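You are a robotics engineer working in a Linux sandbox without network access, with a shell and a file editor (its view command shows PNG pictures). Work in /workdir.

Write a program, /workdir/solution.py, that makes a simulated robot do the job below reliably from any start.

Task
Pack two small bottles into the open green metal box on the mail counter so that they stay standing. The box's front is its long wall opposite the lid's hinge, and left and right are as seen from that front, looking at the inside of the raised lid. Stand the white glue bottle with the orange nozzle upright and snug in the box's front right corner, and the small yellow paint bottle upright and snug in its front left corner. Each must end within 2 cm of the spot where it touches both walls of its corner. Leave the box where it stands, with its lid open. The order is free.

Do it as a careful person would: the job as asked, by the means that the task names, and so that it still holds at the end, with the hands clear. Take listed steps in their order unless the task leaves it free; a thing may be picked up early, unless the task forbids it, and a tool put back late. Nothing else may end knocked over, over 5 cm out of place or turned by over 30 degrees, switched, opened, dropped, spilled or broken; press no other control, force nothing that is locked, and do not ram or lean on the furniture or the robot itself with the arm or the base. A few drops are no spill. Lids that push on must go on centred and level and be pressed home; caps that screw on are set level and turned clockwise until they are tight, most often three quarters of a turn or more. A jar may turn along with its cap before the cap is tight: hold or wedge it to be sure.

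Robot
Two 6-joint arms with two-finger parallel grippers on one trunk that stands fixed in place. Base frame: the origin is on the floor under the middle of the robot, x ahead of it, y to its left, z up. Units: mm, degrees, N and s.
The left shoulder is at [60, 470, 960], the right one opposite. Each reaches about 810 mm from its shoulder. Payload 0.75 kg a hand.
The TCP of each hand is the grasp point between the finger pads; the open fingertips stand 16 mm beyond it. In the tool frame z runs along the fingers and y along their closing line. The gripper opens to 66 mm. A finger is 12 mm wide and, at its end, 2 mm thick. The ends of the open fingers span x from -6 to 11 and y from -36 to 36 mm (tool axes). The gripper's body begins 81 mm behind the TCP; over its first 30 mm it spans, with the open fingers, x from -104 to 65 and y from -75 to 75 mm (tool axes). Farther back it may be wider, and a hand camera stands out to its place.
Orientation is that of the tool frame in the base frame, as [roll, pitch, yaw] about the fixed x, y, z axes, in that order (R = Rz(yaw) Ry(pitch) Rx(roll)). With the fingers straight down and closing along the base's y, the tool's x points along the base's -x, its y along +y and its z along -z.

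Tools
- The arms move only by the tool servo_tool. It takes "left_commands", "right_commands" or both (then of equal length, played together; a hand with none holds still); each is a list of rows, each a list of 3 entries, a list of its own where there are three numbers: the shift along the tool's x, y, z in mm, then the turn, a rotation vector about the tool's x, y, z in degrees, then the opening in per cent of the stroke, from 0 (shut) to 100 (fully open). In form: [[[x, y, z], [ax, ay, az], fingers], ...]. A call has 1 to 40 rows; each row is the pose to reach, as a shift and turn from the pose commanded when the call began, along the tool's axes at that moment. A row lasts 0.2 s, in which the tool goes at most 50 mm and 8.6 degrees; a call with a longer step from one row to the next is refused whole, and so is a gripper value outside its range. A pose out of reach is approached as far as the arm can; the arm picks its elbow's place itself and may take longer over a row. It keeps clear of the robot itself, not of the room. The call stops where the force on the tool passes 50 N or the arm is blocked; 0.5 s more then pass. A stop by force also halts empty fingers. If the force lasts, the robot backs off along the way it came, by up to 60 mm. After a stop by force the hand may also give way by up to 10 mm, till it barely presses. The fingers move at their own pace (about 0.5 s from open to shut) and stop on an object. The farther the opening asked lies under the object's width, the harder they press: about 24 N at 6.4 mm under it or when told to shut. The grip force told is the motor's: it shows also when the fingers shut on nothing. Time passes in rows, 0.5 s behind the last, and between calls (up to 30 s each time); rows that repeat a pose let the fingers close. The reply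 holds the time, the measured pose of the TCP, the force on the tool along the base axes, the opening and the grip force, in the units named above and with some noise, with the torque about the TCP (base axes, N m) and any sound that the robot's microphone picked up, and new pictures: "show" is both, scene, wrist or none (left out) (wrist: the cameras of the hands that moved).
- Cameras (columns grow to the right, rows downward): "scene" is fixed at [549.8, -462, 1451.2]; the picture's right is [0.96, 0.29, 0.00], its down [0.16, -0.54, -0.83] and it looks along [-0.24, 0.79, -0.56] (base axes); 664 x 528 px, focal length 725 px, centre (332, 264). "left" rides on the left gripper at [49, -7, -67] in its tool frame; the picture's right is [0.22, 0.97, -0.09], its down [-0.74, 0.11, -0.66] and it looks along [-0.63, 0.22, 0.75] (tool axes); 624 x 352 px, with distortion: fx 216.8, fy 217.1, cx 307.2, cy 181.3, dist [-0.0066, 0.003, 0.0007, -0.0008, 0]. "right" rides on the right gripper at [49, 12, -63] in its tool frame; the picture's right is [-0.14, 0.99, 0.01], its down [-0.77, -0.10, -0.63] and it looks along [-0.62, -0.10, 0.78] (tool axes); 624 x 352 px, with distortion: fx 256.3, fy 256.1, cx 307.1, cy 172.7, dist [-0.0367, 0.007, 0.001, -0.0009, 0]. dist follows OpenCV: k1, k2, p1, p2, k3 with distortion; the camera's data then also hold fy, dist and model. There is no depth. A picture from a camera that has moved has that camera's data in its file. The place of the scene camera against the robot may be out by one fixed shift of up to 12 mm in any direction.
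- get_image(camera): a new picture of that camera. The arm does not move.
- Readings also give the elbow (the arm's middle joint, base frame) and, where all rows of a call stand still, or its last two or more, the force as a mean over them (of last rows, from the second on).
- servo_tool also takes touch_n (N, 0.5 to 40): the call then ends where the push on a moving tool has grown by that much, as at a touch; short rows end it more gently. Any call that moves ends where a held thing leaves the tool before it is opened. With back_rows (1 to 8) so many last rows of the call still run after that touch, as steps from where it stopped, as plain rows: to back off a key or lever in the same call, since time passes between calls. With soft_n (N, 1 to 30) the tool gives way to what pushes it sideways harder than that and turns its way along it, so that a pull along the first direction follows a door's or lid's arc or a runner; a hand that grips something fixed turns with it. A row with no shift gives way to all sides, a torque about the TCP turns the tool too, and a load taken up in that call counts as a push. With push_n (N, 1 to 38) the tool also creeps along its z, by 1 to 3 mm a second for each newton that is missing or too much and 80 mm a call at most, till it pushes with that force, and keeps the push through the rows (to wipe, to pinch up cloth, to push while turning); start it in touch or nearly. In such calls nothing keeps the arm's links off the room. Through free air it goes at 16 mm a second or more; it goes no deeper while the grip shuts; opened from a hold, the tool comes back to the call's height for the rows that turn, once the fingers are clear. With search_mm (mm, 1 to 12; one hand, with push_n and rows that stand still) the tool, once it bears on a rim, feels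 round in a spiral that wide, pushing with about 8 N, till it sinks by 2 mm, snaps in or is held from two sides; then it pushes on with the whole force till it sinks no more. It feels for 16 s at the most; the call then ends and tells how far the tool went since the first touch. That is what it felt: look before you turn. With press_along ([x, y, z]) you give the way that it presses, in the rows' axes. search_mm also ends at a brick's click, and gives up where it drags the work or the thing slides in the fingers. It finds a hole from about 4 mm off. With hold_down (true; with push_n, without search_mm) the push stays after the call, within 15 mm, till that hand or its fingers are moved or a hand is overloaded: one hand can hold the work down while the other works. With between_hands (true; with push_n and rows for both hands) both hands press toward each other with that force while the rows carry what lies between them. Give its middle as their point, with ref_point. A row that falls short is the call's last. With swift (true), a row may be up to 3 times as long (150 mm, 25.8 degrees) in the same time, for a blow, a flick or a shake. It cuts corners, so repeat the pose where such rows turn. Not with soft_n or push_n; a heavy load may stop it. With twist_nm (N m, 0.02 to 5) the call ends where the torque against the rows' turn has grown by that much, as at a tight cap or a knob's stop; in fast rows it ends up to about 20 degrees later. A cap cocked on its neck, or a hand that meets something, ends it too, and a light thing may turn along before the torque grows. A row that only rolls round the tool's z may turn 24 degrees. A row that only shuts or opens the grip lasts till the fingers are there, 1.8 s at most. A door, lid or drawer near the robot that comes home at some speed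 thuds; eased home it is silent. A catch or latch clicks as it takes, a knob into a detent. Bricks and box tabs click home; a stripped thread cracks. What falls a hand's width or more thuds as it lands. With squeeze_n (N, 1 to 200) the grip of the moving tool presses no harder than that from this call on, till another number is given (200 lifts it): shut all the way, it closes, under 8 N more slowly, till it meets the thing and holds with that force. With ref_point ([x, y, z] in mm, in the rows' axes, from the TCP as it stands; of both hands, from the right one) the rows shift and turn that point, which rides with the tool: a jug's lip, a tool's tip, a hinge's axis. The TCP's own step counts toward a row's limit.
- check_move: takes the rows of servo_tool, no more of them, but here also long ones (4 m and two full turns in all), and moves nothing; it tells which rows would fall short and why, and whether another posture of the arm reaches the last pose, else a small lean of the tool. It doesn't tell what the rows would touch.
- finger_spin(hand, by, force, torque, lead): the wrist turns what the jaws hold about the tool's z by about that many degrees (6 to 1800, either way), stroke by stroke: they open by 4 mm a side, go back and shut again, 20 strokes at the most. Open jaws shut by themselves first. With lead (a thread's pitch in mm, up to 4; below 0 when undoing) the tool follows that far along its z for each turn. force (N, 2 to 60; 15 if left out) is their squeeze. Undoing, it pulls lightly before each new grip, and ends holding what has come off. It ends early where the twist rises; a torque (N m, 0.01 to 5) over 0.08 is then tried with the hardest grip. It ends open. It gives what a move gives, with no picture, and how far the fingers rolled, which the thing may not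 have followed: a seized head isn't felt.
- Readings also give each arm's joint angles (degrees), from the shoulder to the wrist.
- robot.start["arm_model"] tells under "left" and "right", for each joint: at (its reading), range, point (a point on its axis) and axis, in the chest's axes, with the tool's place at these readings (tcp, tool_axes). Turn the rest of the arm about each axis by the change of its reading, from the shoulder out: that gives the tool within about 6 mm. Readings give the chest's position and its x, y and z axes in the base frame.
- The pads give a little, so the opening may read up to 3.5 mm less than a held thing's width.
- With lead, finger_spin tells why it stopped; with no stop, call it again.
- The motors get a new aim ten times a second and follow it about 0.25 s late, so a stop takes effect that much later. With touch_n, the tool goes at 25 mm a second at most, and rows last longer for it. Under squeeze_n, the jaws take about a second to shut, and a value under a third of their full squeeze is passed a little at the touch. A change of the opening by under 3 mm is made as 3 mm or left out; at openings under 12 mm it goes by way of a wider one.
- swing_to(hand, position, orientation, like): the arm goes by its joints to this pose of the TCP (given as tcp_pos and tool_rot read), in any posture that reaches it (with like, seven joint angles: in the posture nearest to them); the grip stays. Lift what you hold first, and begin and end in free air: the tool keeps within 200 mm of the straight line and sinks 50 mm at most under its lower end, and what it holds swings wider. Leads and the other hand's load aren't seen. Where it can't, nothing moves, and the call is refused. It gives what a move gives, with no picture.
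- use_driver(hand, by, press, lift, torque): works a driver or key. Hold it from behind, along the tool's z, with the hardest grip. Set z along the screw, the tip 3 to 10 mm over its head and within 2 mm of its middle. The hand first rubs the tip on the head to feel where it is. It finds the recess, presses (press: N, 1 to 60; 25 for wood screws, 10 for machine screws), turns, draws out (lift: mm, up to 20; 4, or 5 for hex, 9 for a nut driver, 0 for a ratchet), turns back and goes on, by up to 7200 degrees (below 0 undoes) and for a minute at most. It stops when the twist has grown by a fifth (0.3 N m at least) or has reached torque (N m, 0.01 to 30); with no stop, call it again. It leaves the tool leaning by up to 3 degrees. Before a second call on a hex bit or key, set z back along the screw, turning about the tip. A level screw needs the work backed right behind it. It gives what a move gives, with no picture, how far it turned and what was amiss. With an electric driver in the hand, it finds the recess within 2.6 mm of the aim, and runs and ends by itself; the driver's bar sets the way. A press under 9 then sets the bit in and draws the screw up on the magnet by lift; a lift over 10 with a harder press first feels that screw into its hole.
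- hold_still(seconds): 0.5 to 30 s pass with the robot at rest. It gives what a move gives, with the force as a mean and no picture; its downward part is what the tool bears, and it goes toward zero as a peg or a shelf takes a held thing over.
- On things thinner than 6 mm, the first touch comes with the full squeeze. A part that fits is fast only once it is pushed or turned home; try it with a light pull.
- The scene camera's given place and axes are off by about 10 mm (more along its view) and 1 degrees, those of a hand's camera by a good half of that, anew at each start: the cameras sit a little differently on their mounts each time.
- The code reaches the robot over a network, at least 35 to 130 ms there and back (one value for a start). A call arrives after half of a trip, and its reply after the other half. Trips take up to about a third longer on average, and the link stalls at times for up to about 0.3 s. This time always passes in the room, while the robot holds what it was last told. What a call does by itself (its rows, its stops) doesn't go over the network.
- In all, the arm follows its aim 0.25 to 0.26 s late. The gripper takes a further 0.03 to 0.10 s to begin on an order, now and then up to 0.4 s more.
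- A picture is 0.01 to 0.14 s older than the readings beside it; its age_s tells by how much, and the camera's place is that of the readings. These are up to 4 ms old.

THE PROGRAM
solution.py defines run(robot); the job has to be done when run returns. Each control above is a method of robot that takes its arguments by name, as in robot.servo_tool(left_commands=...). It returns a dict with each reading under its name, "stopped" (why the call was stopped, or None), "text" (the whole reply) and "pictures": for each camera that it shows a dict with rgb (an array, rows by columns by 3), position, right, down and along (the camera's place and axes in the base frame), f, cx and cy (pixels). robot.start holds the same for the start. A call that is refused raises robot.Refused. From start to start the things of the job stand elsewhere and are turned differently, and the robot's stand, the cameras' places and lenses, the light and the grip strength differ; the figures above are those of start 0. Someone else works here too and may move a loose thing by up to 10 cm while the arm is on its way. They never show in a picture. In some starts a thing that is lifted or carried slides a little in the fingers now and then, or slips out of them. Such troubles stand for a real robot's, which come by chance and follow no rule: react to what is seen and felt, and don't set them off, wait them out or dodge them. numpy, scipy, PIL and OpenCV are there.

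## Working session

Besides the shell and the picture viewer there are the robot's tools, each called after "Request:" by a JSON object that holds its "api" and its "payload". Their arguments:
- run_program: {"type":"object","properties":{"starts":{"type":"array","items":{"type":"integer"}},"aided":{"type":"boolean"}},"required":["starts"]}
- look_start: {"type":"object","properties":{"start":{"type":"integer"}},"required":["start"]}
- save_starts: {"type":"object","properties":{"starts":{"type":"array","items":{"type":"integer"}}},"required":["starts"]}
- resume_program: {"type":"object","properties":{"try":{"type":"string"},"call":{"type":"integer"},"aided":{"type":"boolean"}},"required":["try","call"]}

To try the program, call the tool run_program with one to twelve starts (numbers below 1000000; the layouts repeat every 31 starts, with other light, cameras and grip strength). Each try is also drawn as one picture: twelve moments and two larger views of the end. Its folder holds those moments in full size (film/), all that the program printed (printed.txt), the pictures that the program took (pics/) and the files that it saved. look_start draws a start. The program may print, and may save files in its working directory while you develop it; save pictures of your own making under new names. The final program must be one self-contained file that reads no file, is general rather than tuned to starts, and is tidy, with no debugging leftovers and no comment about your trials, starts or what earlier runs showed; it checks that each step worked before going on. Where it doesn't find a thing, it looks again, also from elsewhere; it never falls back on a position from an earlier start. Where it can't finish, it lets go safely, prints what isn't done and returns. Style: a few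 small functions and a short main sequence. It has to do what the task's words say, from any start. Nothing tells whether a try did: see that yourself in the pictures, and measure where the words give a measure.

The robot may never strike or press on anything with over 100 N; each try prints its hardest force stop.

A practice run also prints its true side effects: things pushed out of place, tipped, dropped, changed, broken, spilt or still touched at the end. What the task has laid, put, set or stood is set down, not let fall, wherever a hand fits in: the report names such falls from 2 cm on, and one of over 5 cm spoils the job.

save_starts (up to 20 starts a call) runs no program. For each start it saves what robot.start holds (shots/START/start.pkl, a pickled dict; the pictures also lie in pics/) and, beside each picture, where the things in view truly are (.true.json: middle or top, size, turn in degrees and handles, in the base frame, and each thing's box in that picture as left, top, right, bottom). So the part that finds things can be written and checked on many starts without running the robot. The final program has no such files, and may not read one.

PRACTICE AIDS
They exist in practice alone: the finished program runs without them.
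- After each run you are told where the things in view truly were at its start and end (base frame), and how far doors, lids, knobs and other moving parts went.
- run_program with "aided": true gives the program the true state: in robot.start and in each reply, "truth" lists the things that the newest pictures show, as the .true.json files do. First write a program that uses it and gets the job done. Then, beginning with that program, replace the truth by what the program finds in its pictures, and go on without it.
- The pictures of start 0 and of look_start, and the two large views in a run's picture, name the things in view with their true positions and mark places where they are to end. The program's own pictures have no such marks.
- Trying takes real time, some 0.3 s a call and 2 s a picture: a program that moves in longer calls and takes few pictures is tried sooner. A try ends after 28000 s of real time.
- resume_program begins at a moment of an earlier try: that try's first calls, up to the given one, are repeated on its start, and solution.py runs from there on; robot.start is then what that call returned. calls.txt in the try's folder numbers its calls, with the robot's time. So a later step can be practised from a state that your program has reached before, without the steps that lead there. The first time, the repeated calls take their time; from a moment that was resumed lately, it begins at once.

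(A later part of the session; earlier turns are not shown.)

```bash
cd /workdir && sed -n 760,1072p solution.py
```

```text
        return [other for other in self.bottles if other is not bottle and other.pose is not None]

    def view(self, camera):
        return View(self.robot.get_image(camera=camera)["pictures"][camera])


def box_from_afar(job):
    """A new view from the fixed camera, and the box in it or None."""
    view = job.view("scene")
    return view, find_box(view, box_guesses(view, WITHIN_REACH[2]), [20, 20, 20, 1, 1, 6])


def scene_views(job):
    """A new view from the fixed camera, in which the box is followed; none if that camera never found it."""
    if job.scene_pose is None:
        return []
    view = job.view("scene")
    view.pose = job.scene_pose
    in_place, _ = refine([view], BOX_MODEL, job.box, np.zeros(6), [3])
    guesses = [job.box, *box_guesses(view, place(job.box)[2])[:4]]
    moved = find_box(view, guesses, [20, 20, 0, 0, 0, 6], enough=1.2 * in_place + 50)
    if moved is not None:
        job.box = moved
    return [view]


def hand_view(job, load=None):
    """A new view from the working hand; what it shows of the box tells where the hand truly is."""
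    arm, view = job.arm, job.view(job.arm.hand)
    tool, joints = arm.pose(), arm.joints() + arm.offset
    view.pose = tool @ arm.mount
    view.cover(fingers_model(arm.read("finger_gap"), 70), tool)
    if load:
        view.cover(bottle_model(load), load.pose)

    def box_for(change):
        return tool @ inv(tool_for(arm.hand, joints + change)) @ job.box

    merit, change = fit([view], BOX_MODEL, box_for, [0.4, 0.5, 0.8, 0.8, 0.8, 0.8], (10, 7, 5, 3, 3))
    if merit > 45:
        arm.offset += change
    view.pose, view.clear[:] = arm.pose() @ arm.mount, 1
    return view


def inspect_box(job, targets):
    """Look at the box from above, finding the camera's seat on the way; returns the box as the hand sees it."""
    arm = job.arm
    for target in targets:
        go_high(arm, viewpoint(arm, target))
        view, gap = job.view(arm.hand), arm.read("finger_gap")
        tool = find_tool(view, arm.pose(), gap)
        if tool is None:
            continue
        mount = inv(tool) @ view.pose
        view.cover(fingers_model(gap, 70), tool)
        view.pose = arm.pose() @ mount
        box = find_box(view, box_guesses(view, target[2]), [20, 20, 20, 4, 4, 6], enough=110)
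        if box is not None:
            arm.mount = mount
            return box
    raise Mishap(f"the {arm.hand} hand's camera does not find the box")


def align_arm(job, seen):
    """Work out the joints' errors from where the hand saw the box."""
    arm = job.arm
    arm.offset = joints_for(arm.hand, job.box @ inv(seen) @ arm.pose()) - arm.joints()


def round_about(point):
    return [point + step * Y for step in (0, -120, 120, -300, 300)]


def settled(bottle, pose):
    """The pose of a free bottle, with a slight seeming lean taken out."""
    if lean(pose) > UPRIGHT:
        return pose
    return shift(place(pose @ shift(bottle.mark * Z)) - bottle.mark * Z)


def note_bottles(job, views, enough=0.45):
    """Search the views for both bottles; returns those that show."""
    found = []
    for bottle in job.bottles:
        poses = poses_on_counter(views, job.box, bottle)
        pose = find_bottle(views, job.box, bottle, poses, [10, 10, 1.5, 2, 2, 10], enough)
        if pose is not None:
            bottle.pose = settled(bottle, pose)
            found.append(bottle)
    return found


def survey(job):
    """Measure the box, its turn by the fixed camera and its place by the left hand's, and note the bottles."""
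    for arm in job.arms.values():
        park(arm)
    scene, from_afar = box_from_afar(job)
    seen = inspect_box(job, round_about(WITHIN_REACH if from_afar is None else place(from_afar)))
    if from_afar is None:
        scene, from_afar = box_from_afar(job)
    tool, yaw = job.arm.pose(), rotation_vector(seen if from_afar is None else from_afar)[2]
    job.box = shift(place(tool)) @ turn(Z, yaw) @ shift(-place(inv(seen) @ tool))
    align_arm(job, seen)
    if from_afar is not None:
        job.scene_pose = scene.pose = job.box @ inv(from_afar) @ scene.pose
        note_bottles(job, [scene])


def corner_miss(job, bottle):
    """How far the bottle stands from where it touches both walls; infinite if it doesn't stand."""
    if lean(bottle.pose) > UPRIGHT:
        return np.inf
    return norm((place(bottle.pose) - place(job.box @ corner_spot(bottle, 0)))[:2])


def clear_at_a_glance(job, bottle, views):
    """Whether the views show the bottle well, standing either right in its corner or far from it."""
    if bottle not in note_bottles(job, views, enough=0.65):
        return False
    miss = corner_miss(job, bottle)
    return miss < 12 or 40 < miss < np.inf


def locate(job, bottle, doubtful):
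    """Find the bottle, if need be from above and from several places; returns the views that show it."""
    views = [*scene_views(job), hand_view(job)]
    if clear_at_a_glance(job, bottle, views) and not doubtful:
        return views
    targets = round_about(place(job.box))[:4]
    if bottle.pose is not None:
        targets.insert(0, np.r_[place(bottle.pose @ shift(60 * Z))[:2], place(job.box)[2]])
    for target in targets:
        use(job, job.arms["left" if target[1] > 0 else "right"])
        go_high(job.arm, viewpoint(job.arm, target))
        views = [*scene_views(job), hand_view(job)]
        if bottle in note_bottles(job, views):
            return views
    raise Mishap(f"the {bottle.name} is nowhere to be seen")


def check_unmoved(job):
    """Look again, since a thing may have been moved while the hand was on its way; returns the bottles that show."""
    expected = {bottle: place(bottle.pose) for bottle in job.bottles if bottle.pose is not None}
    found = note_bottles(job, [*scene_views(job), hand_view(job)], enough=0.65)
    for bottle, point in expected.items():
        if norm(place(bottle.pose) - point) > 25:
            raise Mishap(f"the {bottle.name} has been moved")
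    return found


def look_closely(job, bottle):
    """Measure the bottle before the fingers; returns whether enough of it shows for that."""
    pose = find_bottle([hand_view(job)], job.box, bottle, poses_near(bottle), [8, 8, 5, 3, 3, 6], enough=0.3)
    if pose is not None:
        bottle.pose = settled(bottle, pose)
    return pose is not None


def check_hold(job, bottle):
    """Measure how the bottle sits in the fingers, in which it may have slid or swung."""
    arm = job.arm
    bottle.pose = arm.pose() @ inv(arm.hold)
    if not arm.holds():
        raise Mishap(f"the {bottle.name} has left the fingers")
    view = hand_view(job, load=bottle)
    bottle.pose = arm.pose() @ inv(arm.hold)
    poses = poses_in_fingers(bottle, arm.pose() @ shift(PAD))
    pose = find_bottle([view], job.box, bottle, poses, [5, 5, 5, 4, 4, 4], enough=0.3)
    if pose is not None:
        arm.hold = inv(pose) @ arm.pose()


# ---------------------------------------------------------------- handling

def go_high(arm, goal):
    """Go to a pose above the things: first straight up, then across."""
    arm.step(raised(arm.hand, arm.pose(), place(goal)[2] - 40), pace=30)
    arm.swing(goal)


def park(arm):
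    point = SHOULDER[arm.hand] * [1, 1.15, 1] + [200, 0, 180]
    if norm(place(arm.pose()) - point) > 30:
        go_high(arm, shift(point) @ pointing(heading_to(arm.hand, point), 5))


def use(job, arm):
    """Put that arm to work, with the other out of its way."""
    if job.arm is not arm:
        park(job.arm)
        job.arm = arm
    if arm.mount is None:
        align_arm(job, inspect_box(job, round_about(place(job.box))))


def cross_to(job, goal, spheres, pace, load=None):
    """Rise and go across till the tool is above the goal."""
    for corner in route(job, goal, spheres, load):
        job.arm.move(corner, pace, within=6)


def check_gap(arm, bottle, hold):
    if not 0.8 < arm.read("finger_gap") / width_at(bottle, hold) < 1.2:
        raise Mishap(f"the fingers do not sit well on the {bottle.name}")


def pick_up(job, bottle, hold):
    """Guide the fingers round the bottle by sight, pinch and lift it."""
    arm = job.arm
    arm.opening, arm.hold = opening_for(bottle, hold), None
    before = approach_start(job, bottle, best_grasp(job, bottle, bottle.pose, hold, stay=False))
    cross_to(job, before, hand_spheres(arm.opening), pace=30)
    arm.move(before, pace=20, within=8)
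    seen = bottle in check_unmoved(job)
    for back in (CLOSE_UP, 0, 0):
        seen |= look_closely(job, bottle)
        if not seen:
            raise Mishap(f"the {bottle.name} is not where it was")
        goal = best_grasp(job, bottle, bottle.pose, hold) @ shift(-back * Z)
        if norm(place(goal) - place(arm.pose())) > 2:
            arm.move(goal, within=4 if back else 1.5)
    arm.set_fingers(0)
    check_gap(arm, bottle, hold)
    in_tool = inv(arm.pose()) @ bottle.pose
    arm.hold = inv(shift(-place(in_tool @ hold @ shift(PAD))[1] * Y) @ in_tool)
    arm.step(raised(arm.hand, arm.pose(), place(arm.pose())[2] + 20 + lean(bottle.pose)), pace=12)
    check_hold(job, bottle)
    check_gap(arm, bottle, hold)


def carry(job, bottle, spot):
    """Bring the held bottle to just above the spot, coming down well clear of the box's walls."""
    arm = job.arm
    room = np.array([HALF_DEPTH, HALF_WIDTH, np.inf]) - WALL - bottle.radius() - 18
    inside = (abs(place(spot)) < room + 20).all()
    entry = shift(inside * (np.clip(place(spot), -room, room) - place(spot))) @ spot

    def over(where, height, stay=True):
        return shift(height * Z + place(job.box @ where) - place(job.box @ spot)) \
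            @ best_grasp(job, bottle, job.box @ spot, arm.hold, stay)

    for stay in (False, True):
        cross_to(job, over(entry, 20, stay), loaded_spheres(bottle, arm.hold), pace=18, load=bottle)
        scene_views(job)
        check_hold(job, bottle)
    arm.move(over(entry, 14), within=5)
    check_hold(job, bottle)
    arm.move(over(spot, 7), pace=6)


def let_go(arm, bottle):
    """Set the bottle down if it was lifted, open the fingers and back away."""
    if arm.hold is not None:
        if arm.holds():
            with suppress(Mishap):
                arm.lower()
        bottle.slipped = not arm.holds()
    arm.set_fingers(max(arm.read("finger_gap"), 20) + 24)
    arm.step(raised(arm.hand, arm.pose() @ shift(-40 * Z), place(arm.pose())[2] + 70), pace=14)


def transfer(job, bottle, views):
    """Take the bottle to its corner, or to a spot from which the other hand or another hold can."""
    arm, hold, spots = plan_transfer(job, bottle, views)
    use(job, arm)
    try:
        bottle.failed.append((arm, hold))
        pick_up(job, bottle, hold)
        bottle.failed.clear()
        for spot in spots:
            try:
                return carry(job, bottle, spot)
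            except Mishap:
                check_hold(job, bottle)
    finally:
        if arm.opening == 0:
            let_go(arm, bottle)


# ---------------------------------------------------------------- the job

SNUG = 16.5     # a bottle that is seen nearer than this to its spot is left there


def pack(job, bottle):
    """Move the bottle till it has been set down, and the cameras show it snug, in its corner."""
    doubtful = bottle.packed = False
    for tries_left in range(7, -1, -1):
        try:
            views = locate(job, bottle, doubtful)
            bottle.packed = corner_miss(job, bottle) < SNUG and not bottle.slipped
            if bottle.packed or not tries_left:
                return
            transfer(job, bottle, views)
            doubtful = False
        except Mishap as mishap:
            print(f"Setback with the {bottle.name}: {mishap}")
            doubtful = not doubtful     # look another way than before


def run(robot):
    job = Job(robot)
    try:
        survey(job)
        for bottle in 2 * job.bottles:      # the second round makes sure that each still stands
            pack(job, bottle)
        park(job.arm)
    except Mishap as mishap:
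        print(f"Stopped: {mishap}")
    for bottle in job.bottles:
        if not bottle.packed:
            print(f"Not done: the {bottle.name} is not seen standing in its corner.")
```

Request:
{"api": "run_program", "payload": {"starts": [175,176,177,178,179,180,181,182,183,184,185,186], "aided": false}}

```text
start 175: the program ran to its end; ended at 293 s after 203 calls; force stops 0; side effects: none; picture: runs/028_start175/film.png
truly, at the start (base frame, mm): glue bottle middle [563.0, -54.0, 931.0], turned 160.0 degrees; cash box inside top [556.0, 179.0, 864.0], turned -91.0 degrees; acrylic paint bottle middle [513.0, -135.0, 910.0], turned 7.0 degrees; cash box middle [556.0, 179.0, 896.0], turned -91.0 degrees; cash box lid middle [670.0, 177.0, 1015.0], turned to 105.0 degrees (shut 0.0, open 105.0); label maker switch middle [556.0, -354.0, 893.0], slid to 0.0 (shut 0.0, open 16.0); label maker Z key middle [574.0, -353.0, 889.0], slid to -0.0 (shut 0.0, open 3.0); tape roll middle [578.0, 437.0, 873.0], turned -32.0 degrees; label maker X key middle [571.0, -371.0, 889.0], slid to -0.0 (shut 0.0, open 3.0); sticker pack middle [661.0, -175.0, 863.0], turned -91.0 degrees; label maker A key middle [595.0, -351.0, 889.0], slid to -0.0 (shut 0.0, open 3.0); label maker C key middle [568.0, -388.0, 889.0], slid to -0.0 (shut 0.0, open 3.0)
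truly, at the end (base frame, mm): glue bottle middle [506.0, 95.0, 934.0], turned 172.0 degrees; cash box inside top [556.0, 179.0, 864.0], turned -91.0 degrees; acrylic paint bottle middle [495.0, 266.0, 913.0], turned 31.0 degrees; label maker print key middle [544.0, -496.0, 889.0], slid to -0.0 (shut 0.0, open 3.0); label maker clear key middle [547.0, -478.0, 889.0], slid to -0.0 (shut 0.0, open 3.0); label maker M key middle [555.0, -457.0, 889.0], slid to -0.0 (shut 0.0, open 3.0); outgoing parcel middle [573.0, 629.0, 906.0], turned -87.0 degrees; label maker L key middle [569.0, -489.0, 889.0], slid to -0.0 (shut 0.0, open 3.0); label maker N key middle [558.0, -439.0, 889.0], slid to -0.0 (shut 0.0, open 3.0); label maker K key middle [572.0, -472.0, 889.0], slid to -0.0 (shut 0.0, open 3.0); label maker B key middle [561.0, -422.0, 889.0], slid to -0.0 (shut 0.0, open 3.0); label maker J key middle [575.0, -454.0, 889.0], slid to -0.0 (shut 0.0, open 3.0); label maker P key middle [586.0, -504.0, 889.0], slid to -0.0 (shut 0.0, open 3.0); label maker O key middle [590.0, -487.0, 889.0], slid to -0.0 (shut 0.0, open 3.0); label maker V key middle [564.0, -405.0, 889.0], slid to -0.0 (shut 0.0, open 3.0); label maker H key middle [579.0, -437.0, 889.0], slid to -0.0 (shut 0.0, open 3.0)
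truly, parts that move: cash box lid turns from 0 (shut) to 105 (open) degrees: 105 at the start, 105 to 105 on the way, 105 at the end; label maker switch slides from 0 (shut) to 16 (open) mm: 0 at the start, 0 to 0 on the way, 0 at the end; label maker Z key slides from 0 (shut) to 3 (open) mm: -0 at the start, -0 to -0 on the way, -0 at the end; label maker X key slides from 0 (shut) to 3 (open) mm: -0 at the start, -0 to -0 on the way, -0 at the end; label maker A key slides from 0 (shut) to 3 (open) mm: -0 at the start, -0 to -0 on the way, -0 at the end; label maker C key slides from 0 (shut) to 3 (open) mm: -0 at the start, -0 to -0 on the way, -0 at the end; label maker print key slides from 0 (shut) to 3 (open) mm: -0 at the start, -0 to -0 on the way, -0 at the end; label maker clear key slides from 0 (shut) to 3 (open) mm: -0 at the start, -0 to -0 on the way, -0 at the end
Setback with the paint bottle: the paint bottle has left the fingers
Setback with the paint bottle: the fingers do not sit well on the paint bottle

start 176: the program ran to its end; ended at 205 s after 144 calls; force stops 0; side effects: none; picture: runs/028_start176/film.png
truly, at the start (base frame, mm): glue bottle middle [612.0, -83.0, 921.0], turned -39.0 degrees; cash box inside top [621.0, 128.0, 854.0], turned -97.0 degrees; acrylic paint bottle middle [548.0, -177.0, 900.0], turned -179.0 degrees; cash box middle [621.0, 128.0, 886.0], turned -97.0 degrees; cash box lid middle [733.0, 115.0, 1005.0], turned to 105.0 degrees (shut 0.0, open 105.0)
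truly, at the end (base frame, mm): glue bottle middle [561.0, 49.0, 924.0], turned -30.0 degrees; cash box inside top [621.0, 128.0, 854.0], turned -97.0 degrees; acrylic paint bottle middle [569.0, 232.0, 903.0], turned -145.0 degrees
truly, parts that move: cash box lid turns from 0 (shut) to 105 (open) degrees: 105 at the start, 105 to 105 on the way, 105 at the end; label maker switch slides from 0 (shut) to 16 (open) mm: 0 at the start, 0 to 0 on the way, 0 at the end; label maker Z key slides from 0 (shut) to 3 (open) mm: -0 at the start, -0 to -0 on the way, -0 at the end; label maker Q key slides from 0 (shut) to 3 (open) mm: -0 at the start, -0 to -0 on the way, -0 at the end; laminator switch slides from 0 (shut) to 16 (open) mm: 0 at the start, 0 to 0 on the way, 0 at the end; sealer arm turns from 0 (shut) to 16 (open) degrees: -0 at the start, -0 to -0 on the way, -0 at the end; label maker clear key slides from 0 (shut) to 3 (open) mm: -0 at the start, -0 to -0 on the way, -0 at the end; label maker X key slides from 0 (shut) to 3 (open) mm: -0 at the start, -0 to -0 on the way, -0 at the end

start 177: the program ran to its end; ended at 356 s after 240 calls; force stops 0; side effects: none; picture: runs/028_start177/film.png
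truly, at the start (base frame, mm): glue bottle middle [613.0, 8.0, 930.0], turned 175.0 degrees; cash box inside top [581.0, 243.0, 863.0], turned -90.0 degrees; acrylic paint bottle middle [567.0, -59.0, 909.0], turned -106.0 degrees; label maker switch middle [567.0, -289.0, 892.0], slid to 0.0 (shut 0.0, open 16.0); cash box middle [581.0, 243.0, 895.0], turned -90.0 degrees; label maker Z key middle [586.0, -287.0, 887.0], slid to -0.0 (shut 0.0, open 3.0); label maker X key middle [584.0, -304.0, 887.0], slid to -0.0 (shut 0.0, open 3.0); label maker A key middle [606.0, -283.0, 887.0], slid to -0.0 (shut 0.0, open 3.0); label maker C key middle [582.0, -322.0, 887.0], slid to -0.0 (shut 0.0, open 3.0); cash box lid middle [695.0, 242.0, 1014.0], turned to 105.0 degrees (shut 0.0, open 105.0); label maker S key middle [604.0, -301.0, 887.0], slid to -0.0 (shut 0.0, open 3.0); label maker V key middle [580.0, -339.0, 887.0], slid to -0.0 (shut 0.0, open 3.0); label maker Q key middle [627.0, -280.0, 887.0], slid to -0.0 (shut 0.0, open 3.0); label maker D key middle [602.0, -318.0, 887.0], slid to -0.0 (shut 0.0, open 3.0)
truly, at the end (base frame, mm): 
truly, parts that move: label maker switch slides from 0 (shut) to 16 (open) mm: 0 at the start, 0 to 0 on the way, 0 at the end; label maker Z key slides from 0 (shut) to 3 (open) mm: -0 at the start, -0 to -0 on the way, -0 at the end; label maker X key slides from 0 (shut) to 3 (open) mm: -0 at the start, -0 to -0 on the way, -0 at the end; label maker A key slides from 0 (shut) to 3 (open) mm: -0 at the start, -0 to -0 on the way, -0 at the end; label maker C key slides from 0 (shut) to 3 (open) mm: -0 at the start, -0 to -0 on the way, -0 at the end; cash box lid turns from 0 (shut) to 105 (open) degrees: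 105 at the start, 105 to 105 on the way, 105 at the end; label maker S key slides from 0 (shut) to 3 (open) mm: -0 at the start, -0 to -0 on the way, -0 at the end; label maker V key slides from 0 (shut) to 3 (open) mm: -0 at the start, -0 to -0 on the way, -0 at the end
Setback with the glue bottle: the glue bottle has left the fingers
Setback with the glue bottle: the glue bottle has left the fingers
Setback with the glue bottle: the glue bottle has left the fingers
Setback with the glue bottle: stopped in row 10 (left hand): the held thing left the tool; the commanded pose is now the measured one

start 178: the program ran to its end; ended at 1003 s after 738 calls; force stops 0; side effects: glue bottle tipped; acrylic paint bottle tipped; glue bottle on the floor; glue bottle was dropped, not set down; acrylic paint bottle was dropped, not set down; cash box hangs over the edge; picture: runs/028_start178/film.png
truly, at the start (base frame, mm): glue bottle middle [633.0, 4.0, 925.0], turned -158.0 degrees; cash box inside top [584.0, 225.0, 857.0], turned -87.0 degrees; acrylic paint bottle middle [576.0, -101.0, 904.0], turned -117.0 degrees; cash box middle [584.0, 225.0, 890.0], turned -87.0 degrees; cash box lid middle [697.0, 232.0, 1008.0], turned to 105.0 degrees (shut 0.0, open 105.0)
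truly, at the end (base frame, mm): cash box inside top [542.0, 233.0, 857.0], turned -100.0 degrees; acrylic paint bottle middle [482.0, 247.0, 874.0], turned -25.0 degrees; outgoing parcel middle [565.0, 675.0, 925.0], turned -83.0 degrees; tape roll middle [545.0, 498.0, 867.0], turned -61.0 degrees
truly, parts that move: cash box lid turns from 0 (shut) to 105 (open) degrees: 105 at the start, 105 to 105 on the way, 105 at the end; label maker switch slides from 0 (shut) to 16 (open) mm: 0 at the start, 0 to 0 on the way, 0 at the end; label maker Z key slides from 0 (shut) to 3 (open) mm: -0 at the start, -0 to -0 on the way, -0 at the end; label maker A key slides from 0 (shut) to 3 (open) mm: -0 at the start, -0 to -0 on the way, -0 at the end; label maker X key slides from 0 (shut) to 3 (open) mm: -0 at the start, -0 to -0 on the way, -0 at the end; label maker Q key slides from 0 (shut) to 3 (open) mm: -0 at the start, -0 to -0 on the way, -0 at the end; label maker S key slides from 0 (shut) to 3 (open) mm: -0 at the start, -0 to -0 on the way, -0 at the end; label maker C key slides from 0 (shut) to 3 (open) mm: -0 at the start, -0 to -0 on the way, -0 at the end
Setback with the paint bottle: the paint bottle has left the fingers
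Setback with the paint bottle: the paint bottle has left the fingers
Setback with the paint bottle: no grip on the paint bottle is in reach
Setback with the paint bottle: no grip on the paint bottle is in reach
Setback with the paint bottle: no grip on the paint bottle is in reach
Setback with the paint bottle: no grip on the paint bottle is in reach
Setback with the glue bottle: row 1 steps farther than a row can; nothing moved
Setback with the glue bottle: the glue bottle is not where it was
Setback with the glue bottle: the glue bottle is nowhere to be seen
Setback with the glue bottle: the glue bottle is nowhere to be seen
Setback with the glue bottle: the glue bottle is nowhere to be seen
Setback with the glue bottle: the glue bottle is nowhere to be seen
Setback with the glue bottle: the glue bottle is nowhere to be seen
Setback with the paint bottle: there is no room or reach for the hand at the paint bottle
Setback with the paint bottle: the fingers do not sit well on the paint bottle
Setback with the paint bottle: the fingers do not sit well on the paint bottle
Setback with the paint bottle: the fingers do not sit well on the paint bottle
Setback with the paint bottle: the fingers do not sit well on the paint bottle
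Setback with the paint bottle: the fingers do not sit well on the paint bottle
Setback with the paint bottle: the fingers do not sit well on the paint bottle
Setback with the glue bottle: the glue bottle is nowhere to be seen
Setback with the glue bottle: the glue bottle is nowhere to be seen
Setback with the glue bottle: the glue bottle is nowhere to be seen
Setback with the glue bottle: the glue bottle is nowhere to be seen
Setback with the glue bottle: the glue bottle is nowhere to be seen
Setback with the glue bottle: the glue bottle is nowhere to be seen
Setback with the glue bottle: the glue bottle is nowhere to be seen
Setback with the glue bottle: the glue bottle is nowhere to be seen
Not done: the paint bottle is not seen standing in its corner.
Not done: the glue bottle is not seen standing in its corner.

start 179: the program ran to its end; ended at 213 s after 143 calls; force stops 0; side effects: none; picture: runs/028_start179/film.png
truly, at the start (base frame, mm): glue bottle middle [555.0, 5.0, 923.0], turned 49.0 degrees; cash box inside top [548.0, 207.0, 855.0], turned -88.0 degrees; acrylic paint bottle middle [543.0, -106.0, 902.0], turned 165.0 degrees; invoice middle [640.0, -660.0, 853.0], its own corners [[538.0, -804.0, 853.0], [753.0, -796.0, 853.0], [743.0, -517.0, 853.0], [527.0, -525.0, 853.0]], 100% lying open; cash box middle [548.0, 207.0, 888.0], turned -88.0 degrees; cash box lid middle [661.0, 211.0, 1006.0], turned to 105.0 degrees (shut 0.0, open 105.0); label maker middle [595.0, -399.0, 875.0], turned -83.0 degrees; label maker Z key middle [545.0, -338.0, 880.0], slid to -0.0 (shut 0.0, open 3.0); label maker S key middle [566.0, -347.0, 880.0], slid to -0.0 (shut 0.0, open 3.0); label maker A key middle [564.0, -329.0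, 880.0], slid to -0.0 (shut 0.0, open 3.0); label maker Q key middle [583.0, -321.0, 880.0], slid to -0.0 (shut 0.0, open 3.0)
truly, at the end (base frame, mm): glue bottle middle [502.0, 115.0, 926.0], turned 53.0 degrees; cash box inside top [548.0, 207.0, 855.0], turned -88.0 degrees; acrylic paint bottle middle [484.0, 297.0, 905.0], turned -155.0 degrees; outgoing parcel middle [539.0, 657.0, 898.0], turned -84.0 degrees; label maker clear key middle [557.0, -464.0, 880.0], slid to -0.0 (shut 0.0, open 3.0); tape roll middle [570.0, 459.0, 865.0], turned -85.0 degrees; label maker switch middle [527.0, -344.0, 885.0], slid to 0.0 (shut 0.0, open 16.0); label maker C key middle [549.0, -373.0, 880.0], slid to -0.0 (shut 0.0, open 3.0); label maker X key middle [547.0, -355.0, 880.0], slid to -0.0 (shut 0.0, open 3.0); label maker Z key middle [545.0, -338.0, 880.0], slid to -0.0 (shut 0.0, open 3.0); label maker D key middle [568.0, -364.0, 880.0], slid to -0.0 (shut 0.0, open 3.0); label maker S key middle [566.0, -347.0, 880.0], slid to -0.0 (shut 0.0, open 3.0)
truly, parts that move: cash box lid turns from 0 (shut) to 105 (open) degrees: 105 at the start, 105 to 105 on the way, 105 at the end; label maker Z key slides from 0 (shut) to 3 (open) mm: -0 at the start, -0 to -0 on the way, -0 at the end; label maker S key slides from 0 (shut) to 3 (open) mm: -0 at the start, -0 to -0 on the way, -0 at the end; label maker A key slides from 0 (shut) to 3 (open) mm: -0 at the start, -0 to -0 on the way, -0 at the end; label maker Q key slides from 0 (shut) to 3 (open) mm: -0 at the start, -0 to -0 on the way, -0 at the end; laminator switch slides from 0 (shut) to 16 (open) mm: 0 at the start, 0 to 0 on the way, 0 at the end; sealer arm turns from 0 (shut) to 16 (open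) degrees: -0 at the start, -0 to -0 on the way, -0 at the end; label maker switch slides from 0 (shut) to 16 (open) mm: 0 at the start, 0 to 0 on the way, 0 at the end

start 180: the program ran to its end; ended at 296 s after 203 calls; force stops 0; side effects: acrylic paint bottle tipped; picture: runs/028_start180/film.png
truly, at the start (base frame, mm): glue bottle middle [682.0, -114.0, 929.0], turned -112.0 degrees; cash box inside top [625.0, 105.0, 861.0], turned -83.0 degrees; acrylic paint bottle middle [667.0, -222.0, 908.0], turned 51.0 degrees; cash box middle [625.0, 105.0, 894.0], turned -83.0 degrees
truly, at the end (base frame, mm): glue bottle middle [585.0, 12.0, 932.0], turned -99.0 degrees; cash box inside top [625.0, 105.0, 861.0], turned -83.0 degrees; acrylic paint bottle middle [776.0, -26.0, 875.0], turned -142.0 degrees; outgoing parcel middle [581.0, 553.0, 904.0], turned -79.0 degrees
truly, parts that move: cash box lid turns from 0 (shut) to 105 (open) degrees: 105 at the start, 105 to 105 on the way, 105 at the end; sealer arm turns from 0 (shut) to 16 (open) degrees: -0 at the start, -0 to -0 on the way, -0 at the end; laminator switch slides from 0 (shut) to 16 (open) mm: 0 at the start, 0 to 0 on the way, 0 at the end; label maker A key slides from 0 (shut) to 3 (open) mm: -0 at the start, -0 to -0 on the way, -0 at the end; label maker Q key slides from 0 (shut) to 3 (open) mm: -0 at the start, -0 to -0 on the way, -0 at the end; label maker S key slides from 0 (shut) to 3 (open) mm: -0 at the start, -0 to -0 on the way, -0 at the end; label maker W key slides from 0 (shut) to 3 (open) mm: -0 at the start, -0 to -0 on the way, -0 at the end; label maker E key slides from 0 (shut) to 3 (open) mm: -0 at the start, -0 to -0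 on the way, -0 at the end
Setback with the paint bottle: the paint bottle has left the fingers
Setback with the paint bottle: no grip on the paint bottle is in reach
Setback with the paint bottle: no grip on the paint bottle is in reach
Setback with the paint bottle: no grip on the paint bottle is in reach
Setback with the paint bottle: no grip on the paint bottle is in reach
Setback with the paint bottle: no grip on the paint bottle is in reach
Setback with the paint bottle: no grip on the paint bottle is in reach
Setback with the paint bottle: stopped in row 15 (right hand): the held thing left the tool; the commanded pose is now the measured one
Setback with the paint bottle: no grip on the paint bottle is in reach
Setback with the paint bottle: no grip on the paint bottle is in reach
Setback with the paint bottle: no grip on the paint bottle is in reach
Setback with the paint bottle: no grip on the paint bottle is in reach
Setback with the paint bottle: no grip on the paint bottle is in reach
Setback with the paint bottle: no grip on the paint bottle is in reach
Not done: the paint bottle is not seen standing in its corner.

start 181: the program ran to its end; ended at 231 s after 158 calls; force stops 0; side effects: none; picture: runs/028_start181/film.png
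truly, at the start (base frame, mm): glue bottle middle [618.0, -47.0, 921.0], turned -72.0 degrees; cash box inside top [579.0, 176.0, 854.0], turned -91.0 degrees; acrylic paint bottle middle [566.0, -123.0, 900.0], turned 77.0 degrees; cash box middle [579.0, 176.0, 886.0], turned -91.0 degrees; label maker switch middle [571.0, -383.0, 883.0], slid to 0.0 (shut 0.0, open 16.0); sticker pack middle [680.0, -162.0, 853.0], turned -90.0 degrees; label maker Z key middle [589.0, -380.0, 879.0], slid to -0.0 (shut 0.0, open 3.0); label maker A key middle [609.0, -375.0, 879.0], slid to -0.0 (shut 0.0, open 3.0); label maker X key middle [588.0, -397.0, 879.0], slid to -0.0 (shut 0.0, open 3.0); note card pack middle [662.0, -285.0, 853.0], turned -87.0 degrees; label maker S key middle [608.0, -392.0, 879.0], slid to -0.0 (shut 0.0, open 3.0); label maker Q key middle [629.0, -370.0, 879.0], slid to -0.0 (shut 0.0, open 3.0); label maker C key middle [587.0, -415.0, 879.0], slid to -0.0 (shut 0.0, open 3.0); cash box lid middle [692.0, 174.0, 1005.0], turned to 105.0 degrees (shut 0.0, open 105.0); label maker D key middle [607.0, -410.0, 879.0], slid to -0.0 (shut 0.0, open 3.0); label maker W key middle [628.0, -388.0, 879.0], slid to -0.0 (shut 0.0, open 3.0)
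truly, at the end (base frame, mm): glue bottle middle [523.0, 92.0, 924.0], turned -62.0 degrees; cash box inside top [579.0, 176.0, 854.0], turned -91.0 degrees; acrylic paint bottle middle [529.0, 275.0, 903.0], turned 108.0 degrees; label maker print key middle [577.0, -525.0, 879.0], slid to -0.0 (shut 0.0, open 3.0); label maker clear key middle [578.0, -506.0, 879.0], slid to -0.0 (shut 0.0, open 3.0); outgoing parcel middle [596.0, 626.0, 896.0], turned -87.0 degrees; label maker M key middle [583.0, -485.0, 879.0], slid to -0.0 (shut 0.0, open 3.0); label maker N key middle [584.0, -467.0, 879.0], slid to -0.0 (shut 0.0, open 3.0); label maker B key middle [585.0, -450.0, 879.0], slid to -0.0 (shut 0.0, open 3.0); label maker L key middle [601.0, -515.0, 879.0], slid to -0.0 (shut 0.0, open 3.0); label maker K key middle [602.0, -497.0, 879.0], slid to -0.0 (shut 0.0, open 3.0); label maker V key middle [586.0, -432.0, 879.0], slid to -0.0 (shut 0.0, open 3.0); label maker switch middle [571.0, -383.0, 883.0], slid to 0.0 (shut 0.0, open 16.0); label maker J key middle [603.0, -480.0, 879.0], slid to -0.0 (shut 0.0, open 3.0); label maker C key middle [587.0, -415.0, 879.0], slid to -0.0 (shut 0.0, open 3.0); label maker H key middle [604.0, -462.0, 879.0], slid to -0.0 (shut 0.0, open 3.0)
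truly, parts that move: label maker switch slides from 0 (shut) to 16 (open) mm: 0 at the start, 0 to 0 on the way, 0 at the end; label maker Z key slides from 0 (shut) to 3 (open) mm: -0 at the start, -0 to -0 on the way, -0 at the end; label maker A key slides from 0 (shut) to 3 (open) mm: -0 at the start, -0 to -0 on the way, -0 at the end; label maker X key slides from 0 (shut) to 3 (open) mm: -0 at the start, -0 to -0 on the way, -0 at the end; label maker S key slides from 0 (shut) to 3 (open) mm: -0 at the start, -0 to -0 on the way, -0 at the end; label maker Q key slides from 0 (shut) to 3 (open) mm: -0 at the start, -0 to -0 on the way, -0 at the end; label maker C key slides from 0 (shut) to 3 (open) mm: -0 at the start, -0 to -0 on the way, -0 at the end; cash box lid turns from 0 (shut) to 105 (open) degrees: 105 at the start, 105 to 105 on the way, 105 at the end

start 182: the program ran to its end; ended at 201 s after 137 calls; force stops 0; side effects: none; picture: runs/028_start182/film.png
truly, at the start (base frame, mm): glue bottle middle [584.0, 13.0, 926.0], turned 99.0 degrees; cash box inside top [596.0, 214.0, 859.0], turned -93.0 degrees; acrylic paint bottle middle [570.0, -77.0, 905.0], turned -13.0 degrees; cash box middle [596.0, 214.0, 891.0], turned -93.0 degrees; cash box lid middle [709.0, 208.0, 1010.0], turned to 105.0 degrees (shut 0.0, open 105.0); tape roll middle [604.0, 427.0, 868.0], turned -103.0 degrees; label maker A key middle [566.0, -337.0, 884.0], slid to -0.0 (shut 0.0, open 3.0); label maker Q key middle [586.0, -331.0, 884.0], slid to -0.0 (shut 0.0, open 3.0); label maker W key middle [586.0, -349.0, 884.0], slid to -0.0 (shut 0.0, open 3.0)
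truly, at the end (base frame, mm): glue bottle middle [543.0, 131.0, 929.0], turned 101.0 degrees; cash box inside top [596.0, 214.0, 859.0], turned -93.0 degrees; acrylic paint bottle middle [547.0, 311.0, 908.0], turned 18.0 degrees; label maker print key middle [544.0, -489.0, 884.0], slid to -0.0 (shut 0.0, open 3.0); label maker clear key middle [544.0, -470.0, 884.0], slid to -0.0 (shut 0.0, open 3.0); label maker M key middle [547.0, -448.0, 884.0], slid to -0.0 (shut 0.0, open 3.0); label maker N key middle [547.0, -431.0, 884.0], slid to -0.0 (shut 0.0, open 3.0); label maker L key middle [567.0, -477.0, 884.0], slid to -0.0 (shut 0.0, open 3.0); label maker B key middle [546.0, -413.0, 884.0], slid to -0.0 (shut 0.0, open 3.0); label maker K key middle [567.0, -460.0, 884.0], slid to -0.0 (shut 0.0, open 3.0); label maker V key middle [546.0, -396.0, 884.0], slid to -0.0 (shut 0.0, open 3.0); label maker J key middle [567.0, -442.0, 884.0], slid to -0.0 (shut 0.0, open 3.0); label maker switch middle [528.0, -347.0, 889.0], slid to 0.0 (shut 0.0, open 16.0); label maker H key middle [566.0, -425.0, 884.0], slid to -0.0 (shut 0.0, open 3.0); label maker P key middle [587.0, -489.0, 884.0], slid to -0.0 (shut 0.0, open 3.0); label maker O key middle [587.0, -471.0, 884.0], slid to -0.0 (shut 0.0, open 3.0)
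truly, parts that move: cash box lid turns from 0 (shut) to 105 (open) degrees: 105 at the start, 105 to 105 on the way, 105 at the end; label maker A key slides from 0 (shut) to 3 (open) mm: -0 at the start, -0 to -0 on the way, -0 at the end; label maker Q key slides from 0 (shut) to 3 (open) mm: -0 at the start, -0 to -0 on the way, -0 at the end; label maker W key slides from 0 (shut) to 3 (open) mm: -0 at the start, -0 to -0 on the way, -0 at the end; label maker print key slides from 0 (shut) to 3 (open) mm: -0 at the start, -0 to -0 on the way, -0 at the end; label maker clear key slides from 0 (shut) to 3 (open) mm: -0 at the start, -0 to -0 on the way, -0 at the end; sealer arm turns from 0 (shut) to 16 (open) degrees: -0 at the start, -0 to -0 on the way, -0 at the end; laminator switch slides from 0 (shut) to 16 (open) mm: 0 at the start, 0 to 0 on the way, 0 at the end

start 183: the program ran to its end; ended at 222 s after 151 calls; force stops 0; side effects: none; picture: runs/028_start183/film.png
truly, at the start (base frame, mm): glue bottle middle [632.0, -118.0, 924.0], turned 174.0 degrees; cash box inside top [622.0, 93.0, 857.0], turned -96.0 degrees; acrylic paint bottle middle [605.0, -212.0, 903.0], turned 159.0 degrees; invoice middle [591.0, -778.0, 854.0], its own corners [[469.0, -906.0, 855.0], [684.0, -928.0, 854.0], [712.0, -651.0, 854.0], [498.0, -629.0, 854.0]], 100% lying open; label maker middle [607.0, -520.0, 876.0], turned -114.0 degrees; label maker R key middle [615.0, -495.0, 881.0], slid to -0.0 (shut 0.0, open 3.0); cash box middle [622.0, 93.0, 889.0], turned -96.0 degrees; label maker E key middle [622.0, -479.0, 881.0], slid to -0.0 (shut 0.0, open 3.0); label maker W key middle [629.0, -463.0, 881.0], slid to -0.0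 (shut 0.0, open 3.0)
truly, at the end (base frame, mm): glue bottle middle [560.0, 14.0, 927.0], turned -175.0 degrees; cash box inside top [622.0, 93.0, 857.0], turned -96.0 degrees; acrylic paint bottle middle [574.0, 192.0, 906.0], turned -168.0 degrees; label maker print key middle [533.0, -574.0, 881.0], slid to -0.0 (shut 0.0, open 3.0); label maker P key middle [573.0, -591.0, 881.0], slid to -0.0 (shut 0.0, open 3.0); label maker middle [607.0, -520.0, 876.0], turned -114.0 degrees
truly, parts that move: label maker R key slides from 0 (shut) to 3 (open) mm: -0 at the start, -0 to -0 on the way, -0 at the end; label maker E key slides from 0 (shut) to 3 (open) mm: -0 at the start, -0 to -0 on the way, -0 at the end; label maker W key slides from 0 (shut) to 3 (open) mm: -0 at the start, -0 to -0 on the way, -0 at the end; cash box lid turns from 0 (shut) to 105 (open) degrees: 105 at the start, 105 to 105 on the way, 105 at the end; laminator switch slides from 0 (shut) to 16 (open) mm: 0 at the start, 0 to 0 on the way, 0 at the end; sealer arm turns from 0 (shut) to 16 (open) degrees: -0 at the start, -0 to -0 on the way, -0 at the end; label maker print key slides from 0 (shut) to 3 (open) mm: -0 at the start, -0 to -0 on the way, -0 at the end; label maker clear key slides from 0 (shut) to 3 (open) mm: -0 at the start, -0 to -0 on the way, -0 at the end

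start 184: the program ran to its end; ended at 271 s after 185 calls; force stops 0; side effects: none; picture: runs/028_start184/film.png
truly, at the start (base frame, mm): glue bottle middle [595.0, -41.0, 927.0], turned 74.0 degrees; cash box inside top [594.0, 189.0, 860.0], turned -93.0 degrees; acrylic paint bottle middle [569.0, -130.0, 906.0], turned -63.0 degrees; cash box middle [594.0, 189.0, 892.0], turned -93.0 degrees; cash box lid middle [707.0, 182.0, 1011.0], turned to 105.0 degrees (shut 0.0, open 105.0); tape roll middle [650.0, 447.0, 869.0], turned -135.0 degrees; label maker switch middle [548.0, -348.0, 889.0], slid to 0.0 (shut 0.0, open 16.0); label maker Z key middle [567.0, -347.0, 884.0], slid to -0.0 (shut 0.0, open 3.0); label maker X key middle [564.0, -364.0, 884.0], slid to -0.0 (shut 0.0, open 3.0); label maker A key middle [587.0, -344.0, 884.0], slid to -0.0 (shut 0.0, open 3.0); label maker C key middle [562.0, -381.0, 884.0], slid to -0.0 (shut 0.0, open 3.0); label maker S key middle [585.0, -361.0, 884.0], slid to -0.0 (shut 0.0, open 3.0)
truly, at the end (base frame, mm): glue bottle middle [533.0, 105.0, 930.0], turned 93.0 degrees; cash box inside top [594.0, 189.0, 860.0], turned -93.0 degrees; acrylic paint bottle middle [542.0, 288.0, 909.0], turned -26.0 degrees; label maker print key middle [543.0, -491.0, 884.0], slid to -0.0 (shut 0.0, open 3.0); label maker clear key middle [546.0, -472.0, 884.0], slid to -0.0 (shut 0.0, open 3.0); label maker M key middle [552.0, -451.0, 884.0], slid to -0.0 (shut 0.0, open 3.0); label maker L key middle [568.0, -482.0, 884.0], slid to -0.0 (shut 0.0, open 3.0); label maker N key middle [554.0, -433.0, 884.0], slid to -0.0 (shut 0.0, open 3.0); label maker K key middle [570.0, -465.0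, 884.0], slid to -0.0 (shut 0.0, open 3.0); label maker B key middle [557.0, -416.0, 884.0], slid to -0.0 (shut 0.0, open 3.0); label maker J key middle [573.0, -448.0, 884.0], slid to -0.0 (shut 0.0, open 3.0); label maker P key middle [586.0, -496.0, 884.0], slid to -0.0 (shut 0.0, open 3.0); label maker V key middle [559.0, -399.0, 884.0], slid to -0.0 (shut 0.0, open 3.0); label maker O key middle [588.0, -479.0, 884.0], slid to -0.0 (shut 0.0, open 3.0); label maker H key middle [575.0, -430.0, 884.0], slid to -0.0 (shut 0.0, open 3.0); label maker I key middle [591.0, -462.0, 884.0], slid to -0.0 (shut 0.0, open 3.0)
truly, parts that move: cash box lid turns from 0 (shut) to 105 (open) degrees: 105 at the start, 105 to 105 on the way, 105 at the end; label maker switch slides from 0 (shut) to 16 (open) mm: 0 at the start, 0 to 0 on the way, 0 at the end; label maker Z key slides from 0 (shut) to 3 (open) mm: -0 at the start, -0 to -0 on the way, -0 at the end; label maker X key slides from 0 (shut) to 3 (open) mm: -0 at the start, -0 to -0 on the way, -0 at the end; label maker A key slides from 0 (shut) to 3 (open) mm: -0 at the start, -0 to -0 on the way, -0 at the end; label maker C key slides from 0 (shut) to 3 (open) mm: -0 at the start, -0 to -0 on the way, -0 at the end; label maker S key slides from 0 (shut) to 3 (open) mm: -0 at the start, -0 to -0 on the way, -0 at the end; label maker print key slides from 0 (shut) to 3 (open) mm: -0 at the start, -0 to -0 on the way, -0 at the end

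start 185: the program ran to its end; ended at 206 s after 136 calls; force stops 0; side effects: none; picture: runs/028_start185/film.png
truly, at the start (base frame, mm): glue bottle middle [573.0, -89.0, 927.0], turned 132.0 degrees; cash box inside top [581.0, 137.0, 860.0], turned -96.0 degrees; acrylic paint bottle middle [537.0, -154.0, 906.0], turned -51.0 degrees; invoice middle [546.0, -734.0, 857.0], its own corners [[423.0, -862.0, 857.0], [638.0, -885.0, 857.0], [668.0, -607.0, 857.0], [453.0, -584.0, 857.0]], 100% lying open; label maker print key middle [485.0, -530.0, 884.0], slid to -0.0 (shut 0.0, open 3.0); label maker clear key middle [493.0, -512.0, 884.0], slid to -0.0 (shut 0.0, open 3.0); label maker F key middle [544.0, -446.0, 884.0], slid to -0.0 (shut 0.0, open 3.0); cash box middle [581.0, 137.0, 892.0], turned -96.0 degrees; label maker middle [558.0, -474.0, 879.0], turned -112.0 degrees; label maker switch middle [524.0, -393.0, 889.0], slid to 0.0 (shut 0.0, open 16.0); label maker S key middle [557.0, -414.0, 884.0], slid to -0.0 (shut 0.0, open 3.0); label maker Z key middle [543.0, -396.0, 884.0], slid to -0.0 (shut 0.0, open 3.0); label maker A key middle [563.0, -398.0, 884.0], slid to -0.0 (shut 0.0, open 3.0); cash box lid middle [694.0, 125.0, 1010.0], turned to 105.0 degrees (shut 0.0, open 105.0); label maker Q key middle [584.0, -399.0, 884.0], slid to -0.0 (shut 0.0, open 3.0)
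truly, at the end (base frame, mm): glue bottle middle [517.0, 58.0, 930.0], turned 144.0 degrees; cash box inside top [581.0, 137.0, 860.0], turned -96.0 degrees; acrylic paint bottle middle [531.0, 240.0, 909.0], turned -14.0 degrees; label maker print key middle [485.0, -530.0, 884.0], slid to -0.0 (shut 0.0, open 3.0); label maker clear key middle [493.0, -512.0, 884.0], slid to -0.0 (shut 0.0, open 3.0); label maker switch middle [524.0, -393.0, 889.0], slid to 0.0 (shut 0.0, open 16.0); label maker F key middle [544.0, -446.0, 884.0], slid to -0.0 (shut 0.0, open 3.0); label maker Z key middle [543.0, -396.0, 884.0], slid to -0.0 (shut 0.0, open 3.0); label maker S key middle [557.0, -414.0, 884.0], slid to -0.0 (shut 0.0, open 3.0); label maker middle [558.0, -474.0, 879.0], turned -112.0 degrees; label maker A key middle [563.0, -398.0, 884.0], slid to -0.0 (shut 0.0, open 3.0); label maker Q key middle [584.0, -399.0, 884.0], slid to -0.0 (shut 0.0, open 3.0); invoice middle [546.0, -734.0, 857.0], its own corners [[423.0, -862.0, 857.0], [638.0, -885.0, 857.0], [668.0, -607.0, 857.0], [453.0, -584.0, 857.0]], 100% lying open
truly, parts that move: label maker print key slides from 0 (shut) to 3 (open) mm: -0 at the start, -0 to -0 on the way, -0 at the end; label maker clear key slides from 0 (shut) to 3 (open) mm: -0 at the start, -0 to -0 on the way, -0 at the end; label maker F key slides from 0 (shut) to 3 (open) mm: -0 at the start, -0 to -0 on the way, -0 at the end; label maker switch slides from 0 (shut) to 16 (open) mm: 0 at the start, 0 to 0 on the way, 0 at the end; label maker S key slides from 0 (shut) to 3 (open) mm: -0 at the start, -0 to -0 on the way, -0 at the end; label maker Z key slides from 0 (shut) to 3 (open) mm: -0 at the start, -0 to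 -0 on the way, -0 at the end; label maker A key slides from 0 (shut) to 3 (open) mm: -0 at the start, -0 to -0 on the way, -0 at the end; cash box lid turns from 0 (shut) to 105 (open) degrees: 105 at the start, 105 to 105 on the way, 105 at the end

start 186: the program ran to its end; ended at 439 s after 274 calls; force stops 0; side effects: none; picture: runs/028_start186/film.png
truly, at the start (base frame, mm): glue bottle middle [570.0, 73.0, 926.0], turned 0.0 degrees; cash box inside top [515.0, 300.0, 859.0], turned -83.0 degrees; acrylic paint bottle middle [503.0, -16.0, 905.0], turned -46.0 degrees; cash box middle [515.0, 300.0, 891.0], turned -83.0 degrees; cash box lid middle [628.0, 314.0, 1009.0], turned to 105.0 degrees (shut 0.0, open 105.0); label maker switch middle [548.0, -258.0, 888.0], slid to 0.0 (shut 0.0, open 16.0); label maker Z key middle [565.0, -252.0, 883.0], slid to -0.0 (shut 0.0, open 3.0); label maker A key middle [584.0, -243.0, 883.0], slid to -0.0 (shut 0.0, open 3.0); label maker X key middle [567.0, -269.0, 883.0], slid to -0.0 (shut 0.0, open 3.0); label maker Q key middle [604.0, -235.0, 883.0], slid to -0.0 (shut 0.0, open 3.0); label maker S key middle [587.0, -261.0, 883.0], slid to -0.0 (shut 0.0, open 3.0); sticker pack middle [656.0, -16.0, 857.0], turned -63.0 degrees; label maker C key middle [570.0, -286.0, 883.0], slid to -0.0 (shut 0.0, open 3.0); label maker W key middle [606.0, -252.0, 883.0], slid to -0.0 (shut 0.0, open 3.0); tape roll middle [534.0, 548.0, 868.0], turned -39.0 degrees; note card pack middle [671.0, -146.0, 857.0], turned -80.0 degrees
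truly, at the end (base frame, mm): glue bottle middle [475.0, 204.0, 929.0], turned 12.0 degrees; cash box inside top [515.0, 300.0, 859.0], turned -83.0 degrees; acrylic paint bottle middle [448.0, 386.0, 908.0], turned -114.0 degrees; tape roll middle [534.0, 548.0, 868.0], turned -39.0 degrees; label maker print key middle [580.0, -397.0, 883.0], slid to -0.0 (shut 0.0, open 3.0); cash box middle [515.0, 300.0, 891.0], turned -83.0 degrees; label maker clear key middle [578.0, -378.0, 883.0], slid to -0.0 (shut 0.0, open 3.0); label maker M key middle [578.0, -356.0, 883.0], slid to -0.0 (shut 0.0, open 3.0); cash box lid middle [628.0, 314.0, 1009.0], turned to 105.0 degrees (shut 0.0, open 105.0)
truly, parts that move: cash box lid turns from 0 (shut) to 105 (open) degrees: 105 at the start, 105 to 105 on the way, 105 at the end; label maker switch slides from 0 (shut) to 16 (open) mm: 0 at the start, 0 to 0 on the way, 0 at the end; label maker Z key slides from 0 (shut) to 3 (open) mm: -0 at the start, -0 to -0 on the way, -0 at the end; label maker A key slides from 0 (shut) to 3 (open) mm: -0 at the start, -0 to -0 on the way, -0 at the end; label maker X key slides from 0 (shut) to 3 (open) mm: -0 at the start, -0 to -0 on the way, -0 at the end; label maker Q key slides from 0 (shut) to 3 (open) mm: -0 at the start, -0 to -0 on the way, -0 at the end; label maker S key slides from 0 (shut) to 3 (open) mm: -0 at the start, -0 to -0 on the way, -0 at the end; label maker C key slides from 0 (shut) to 3 (open) mm: -0 at the start, -0 to -0 on the way, -0 at the end
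Setback with the paint bottle: the paint bottle has left the fingers
Setback with the paint bottle: the fingers do not sit well on the paint bottle
```

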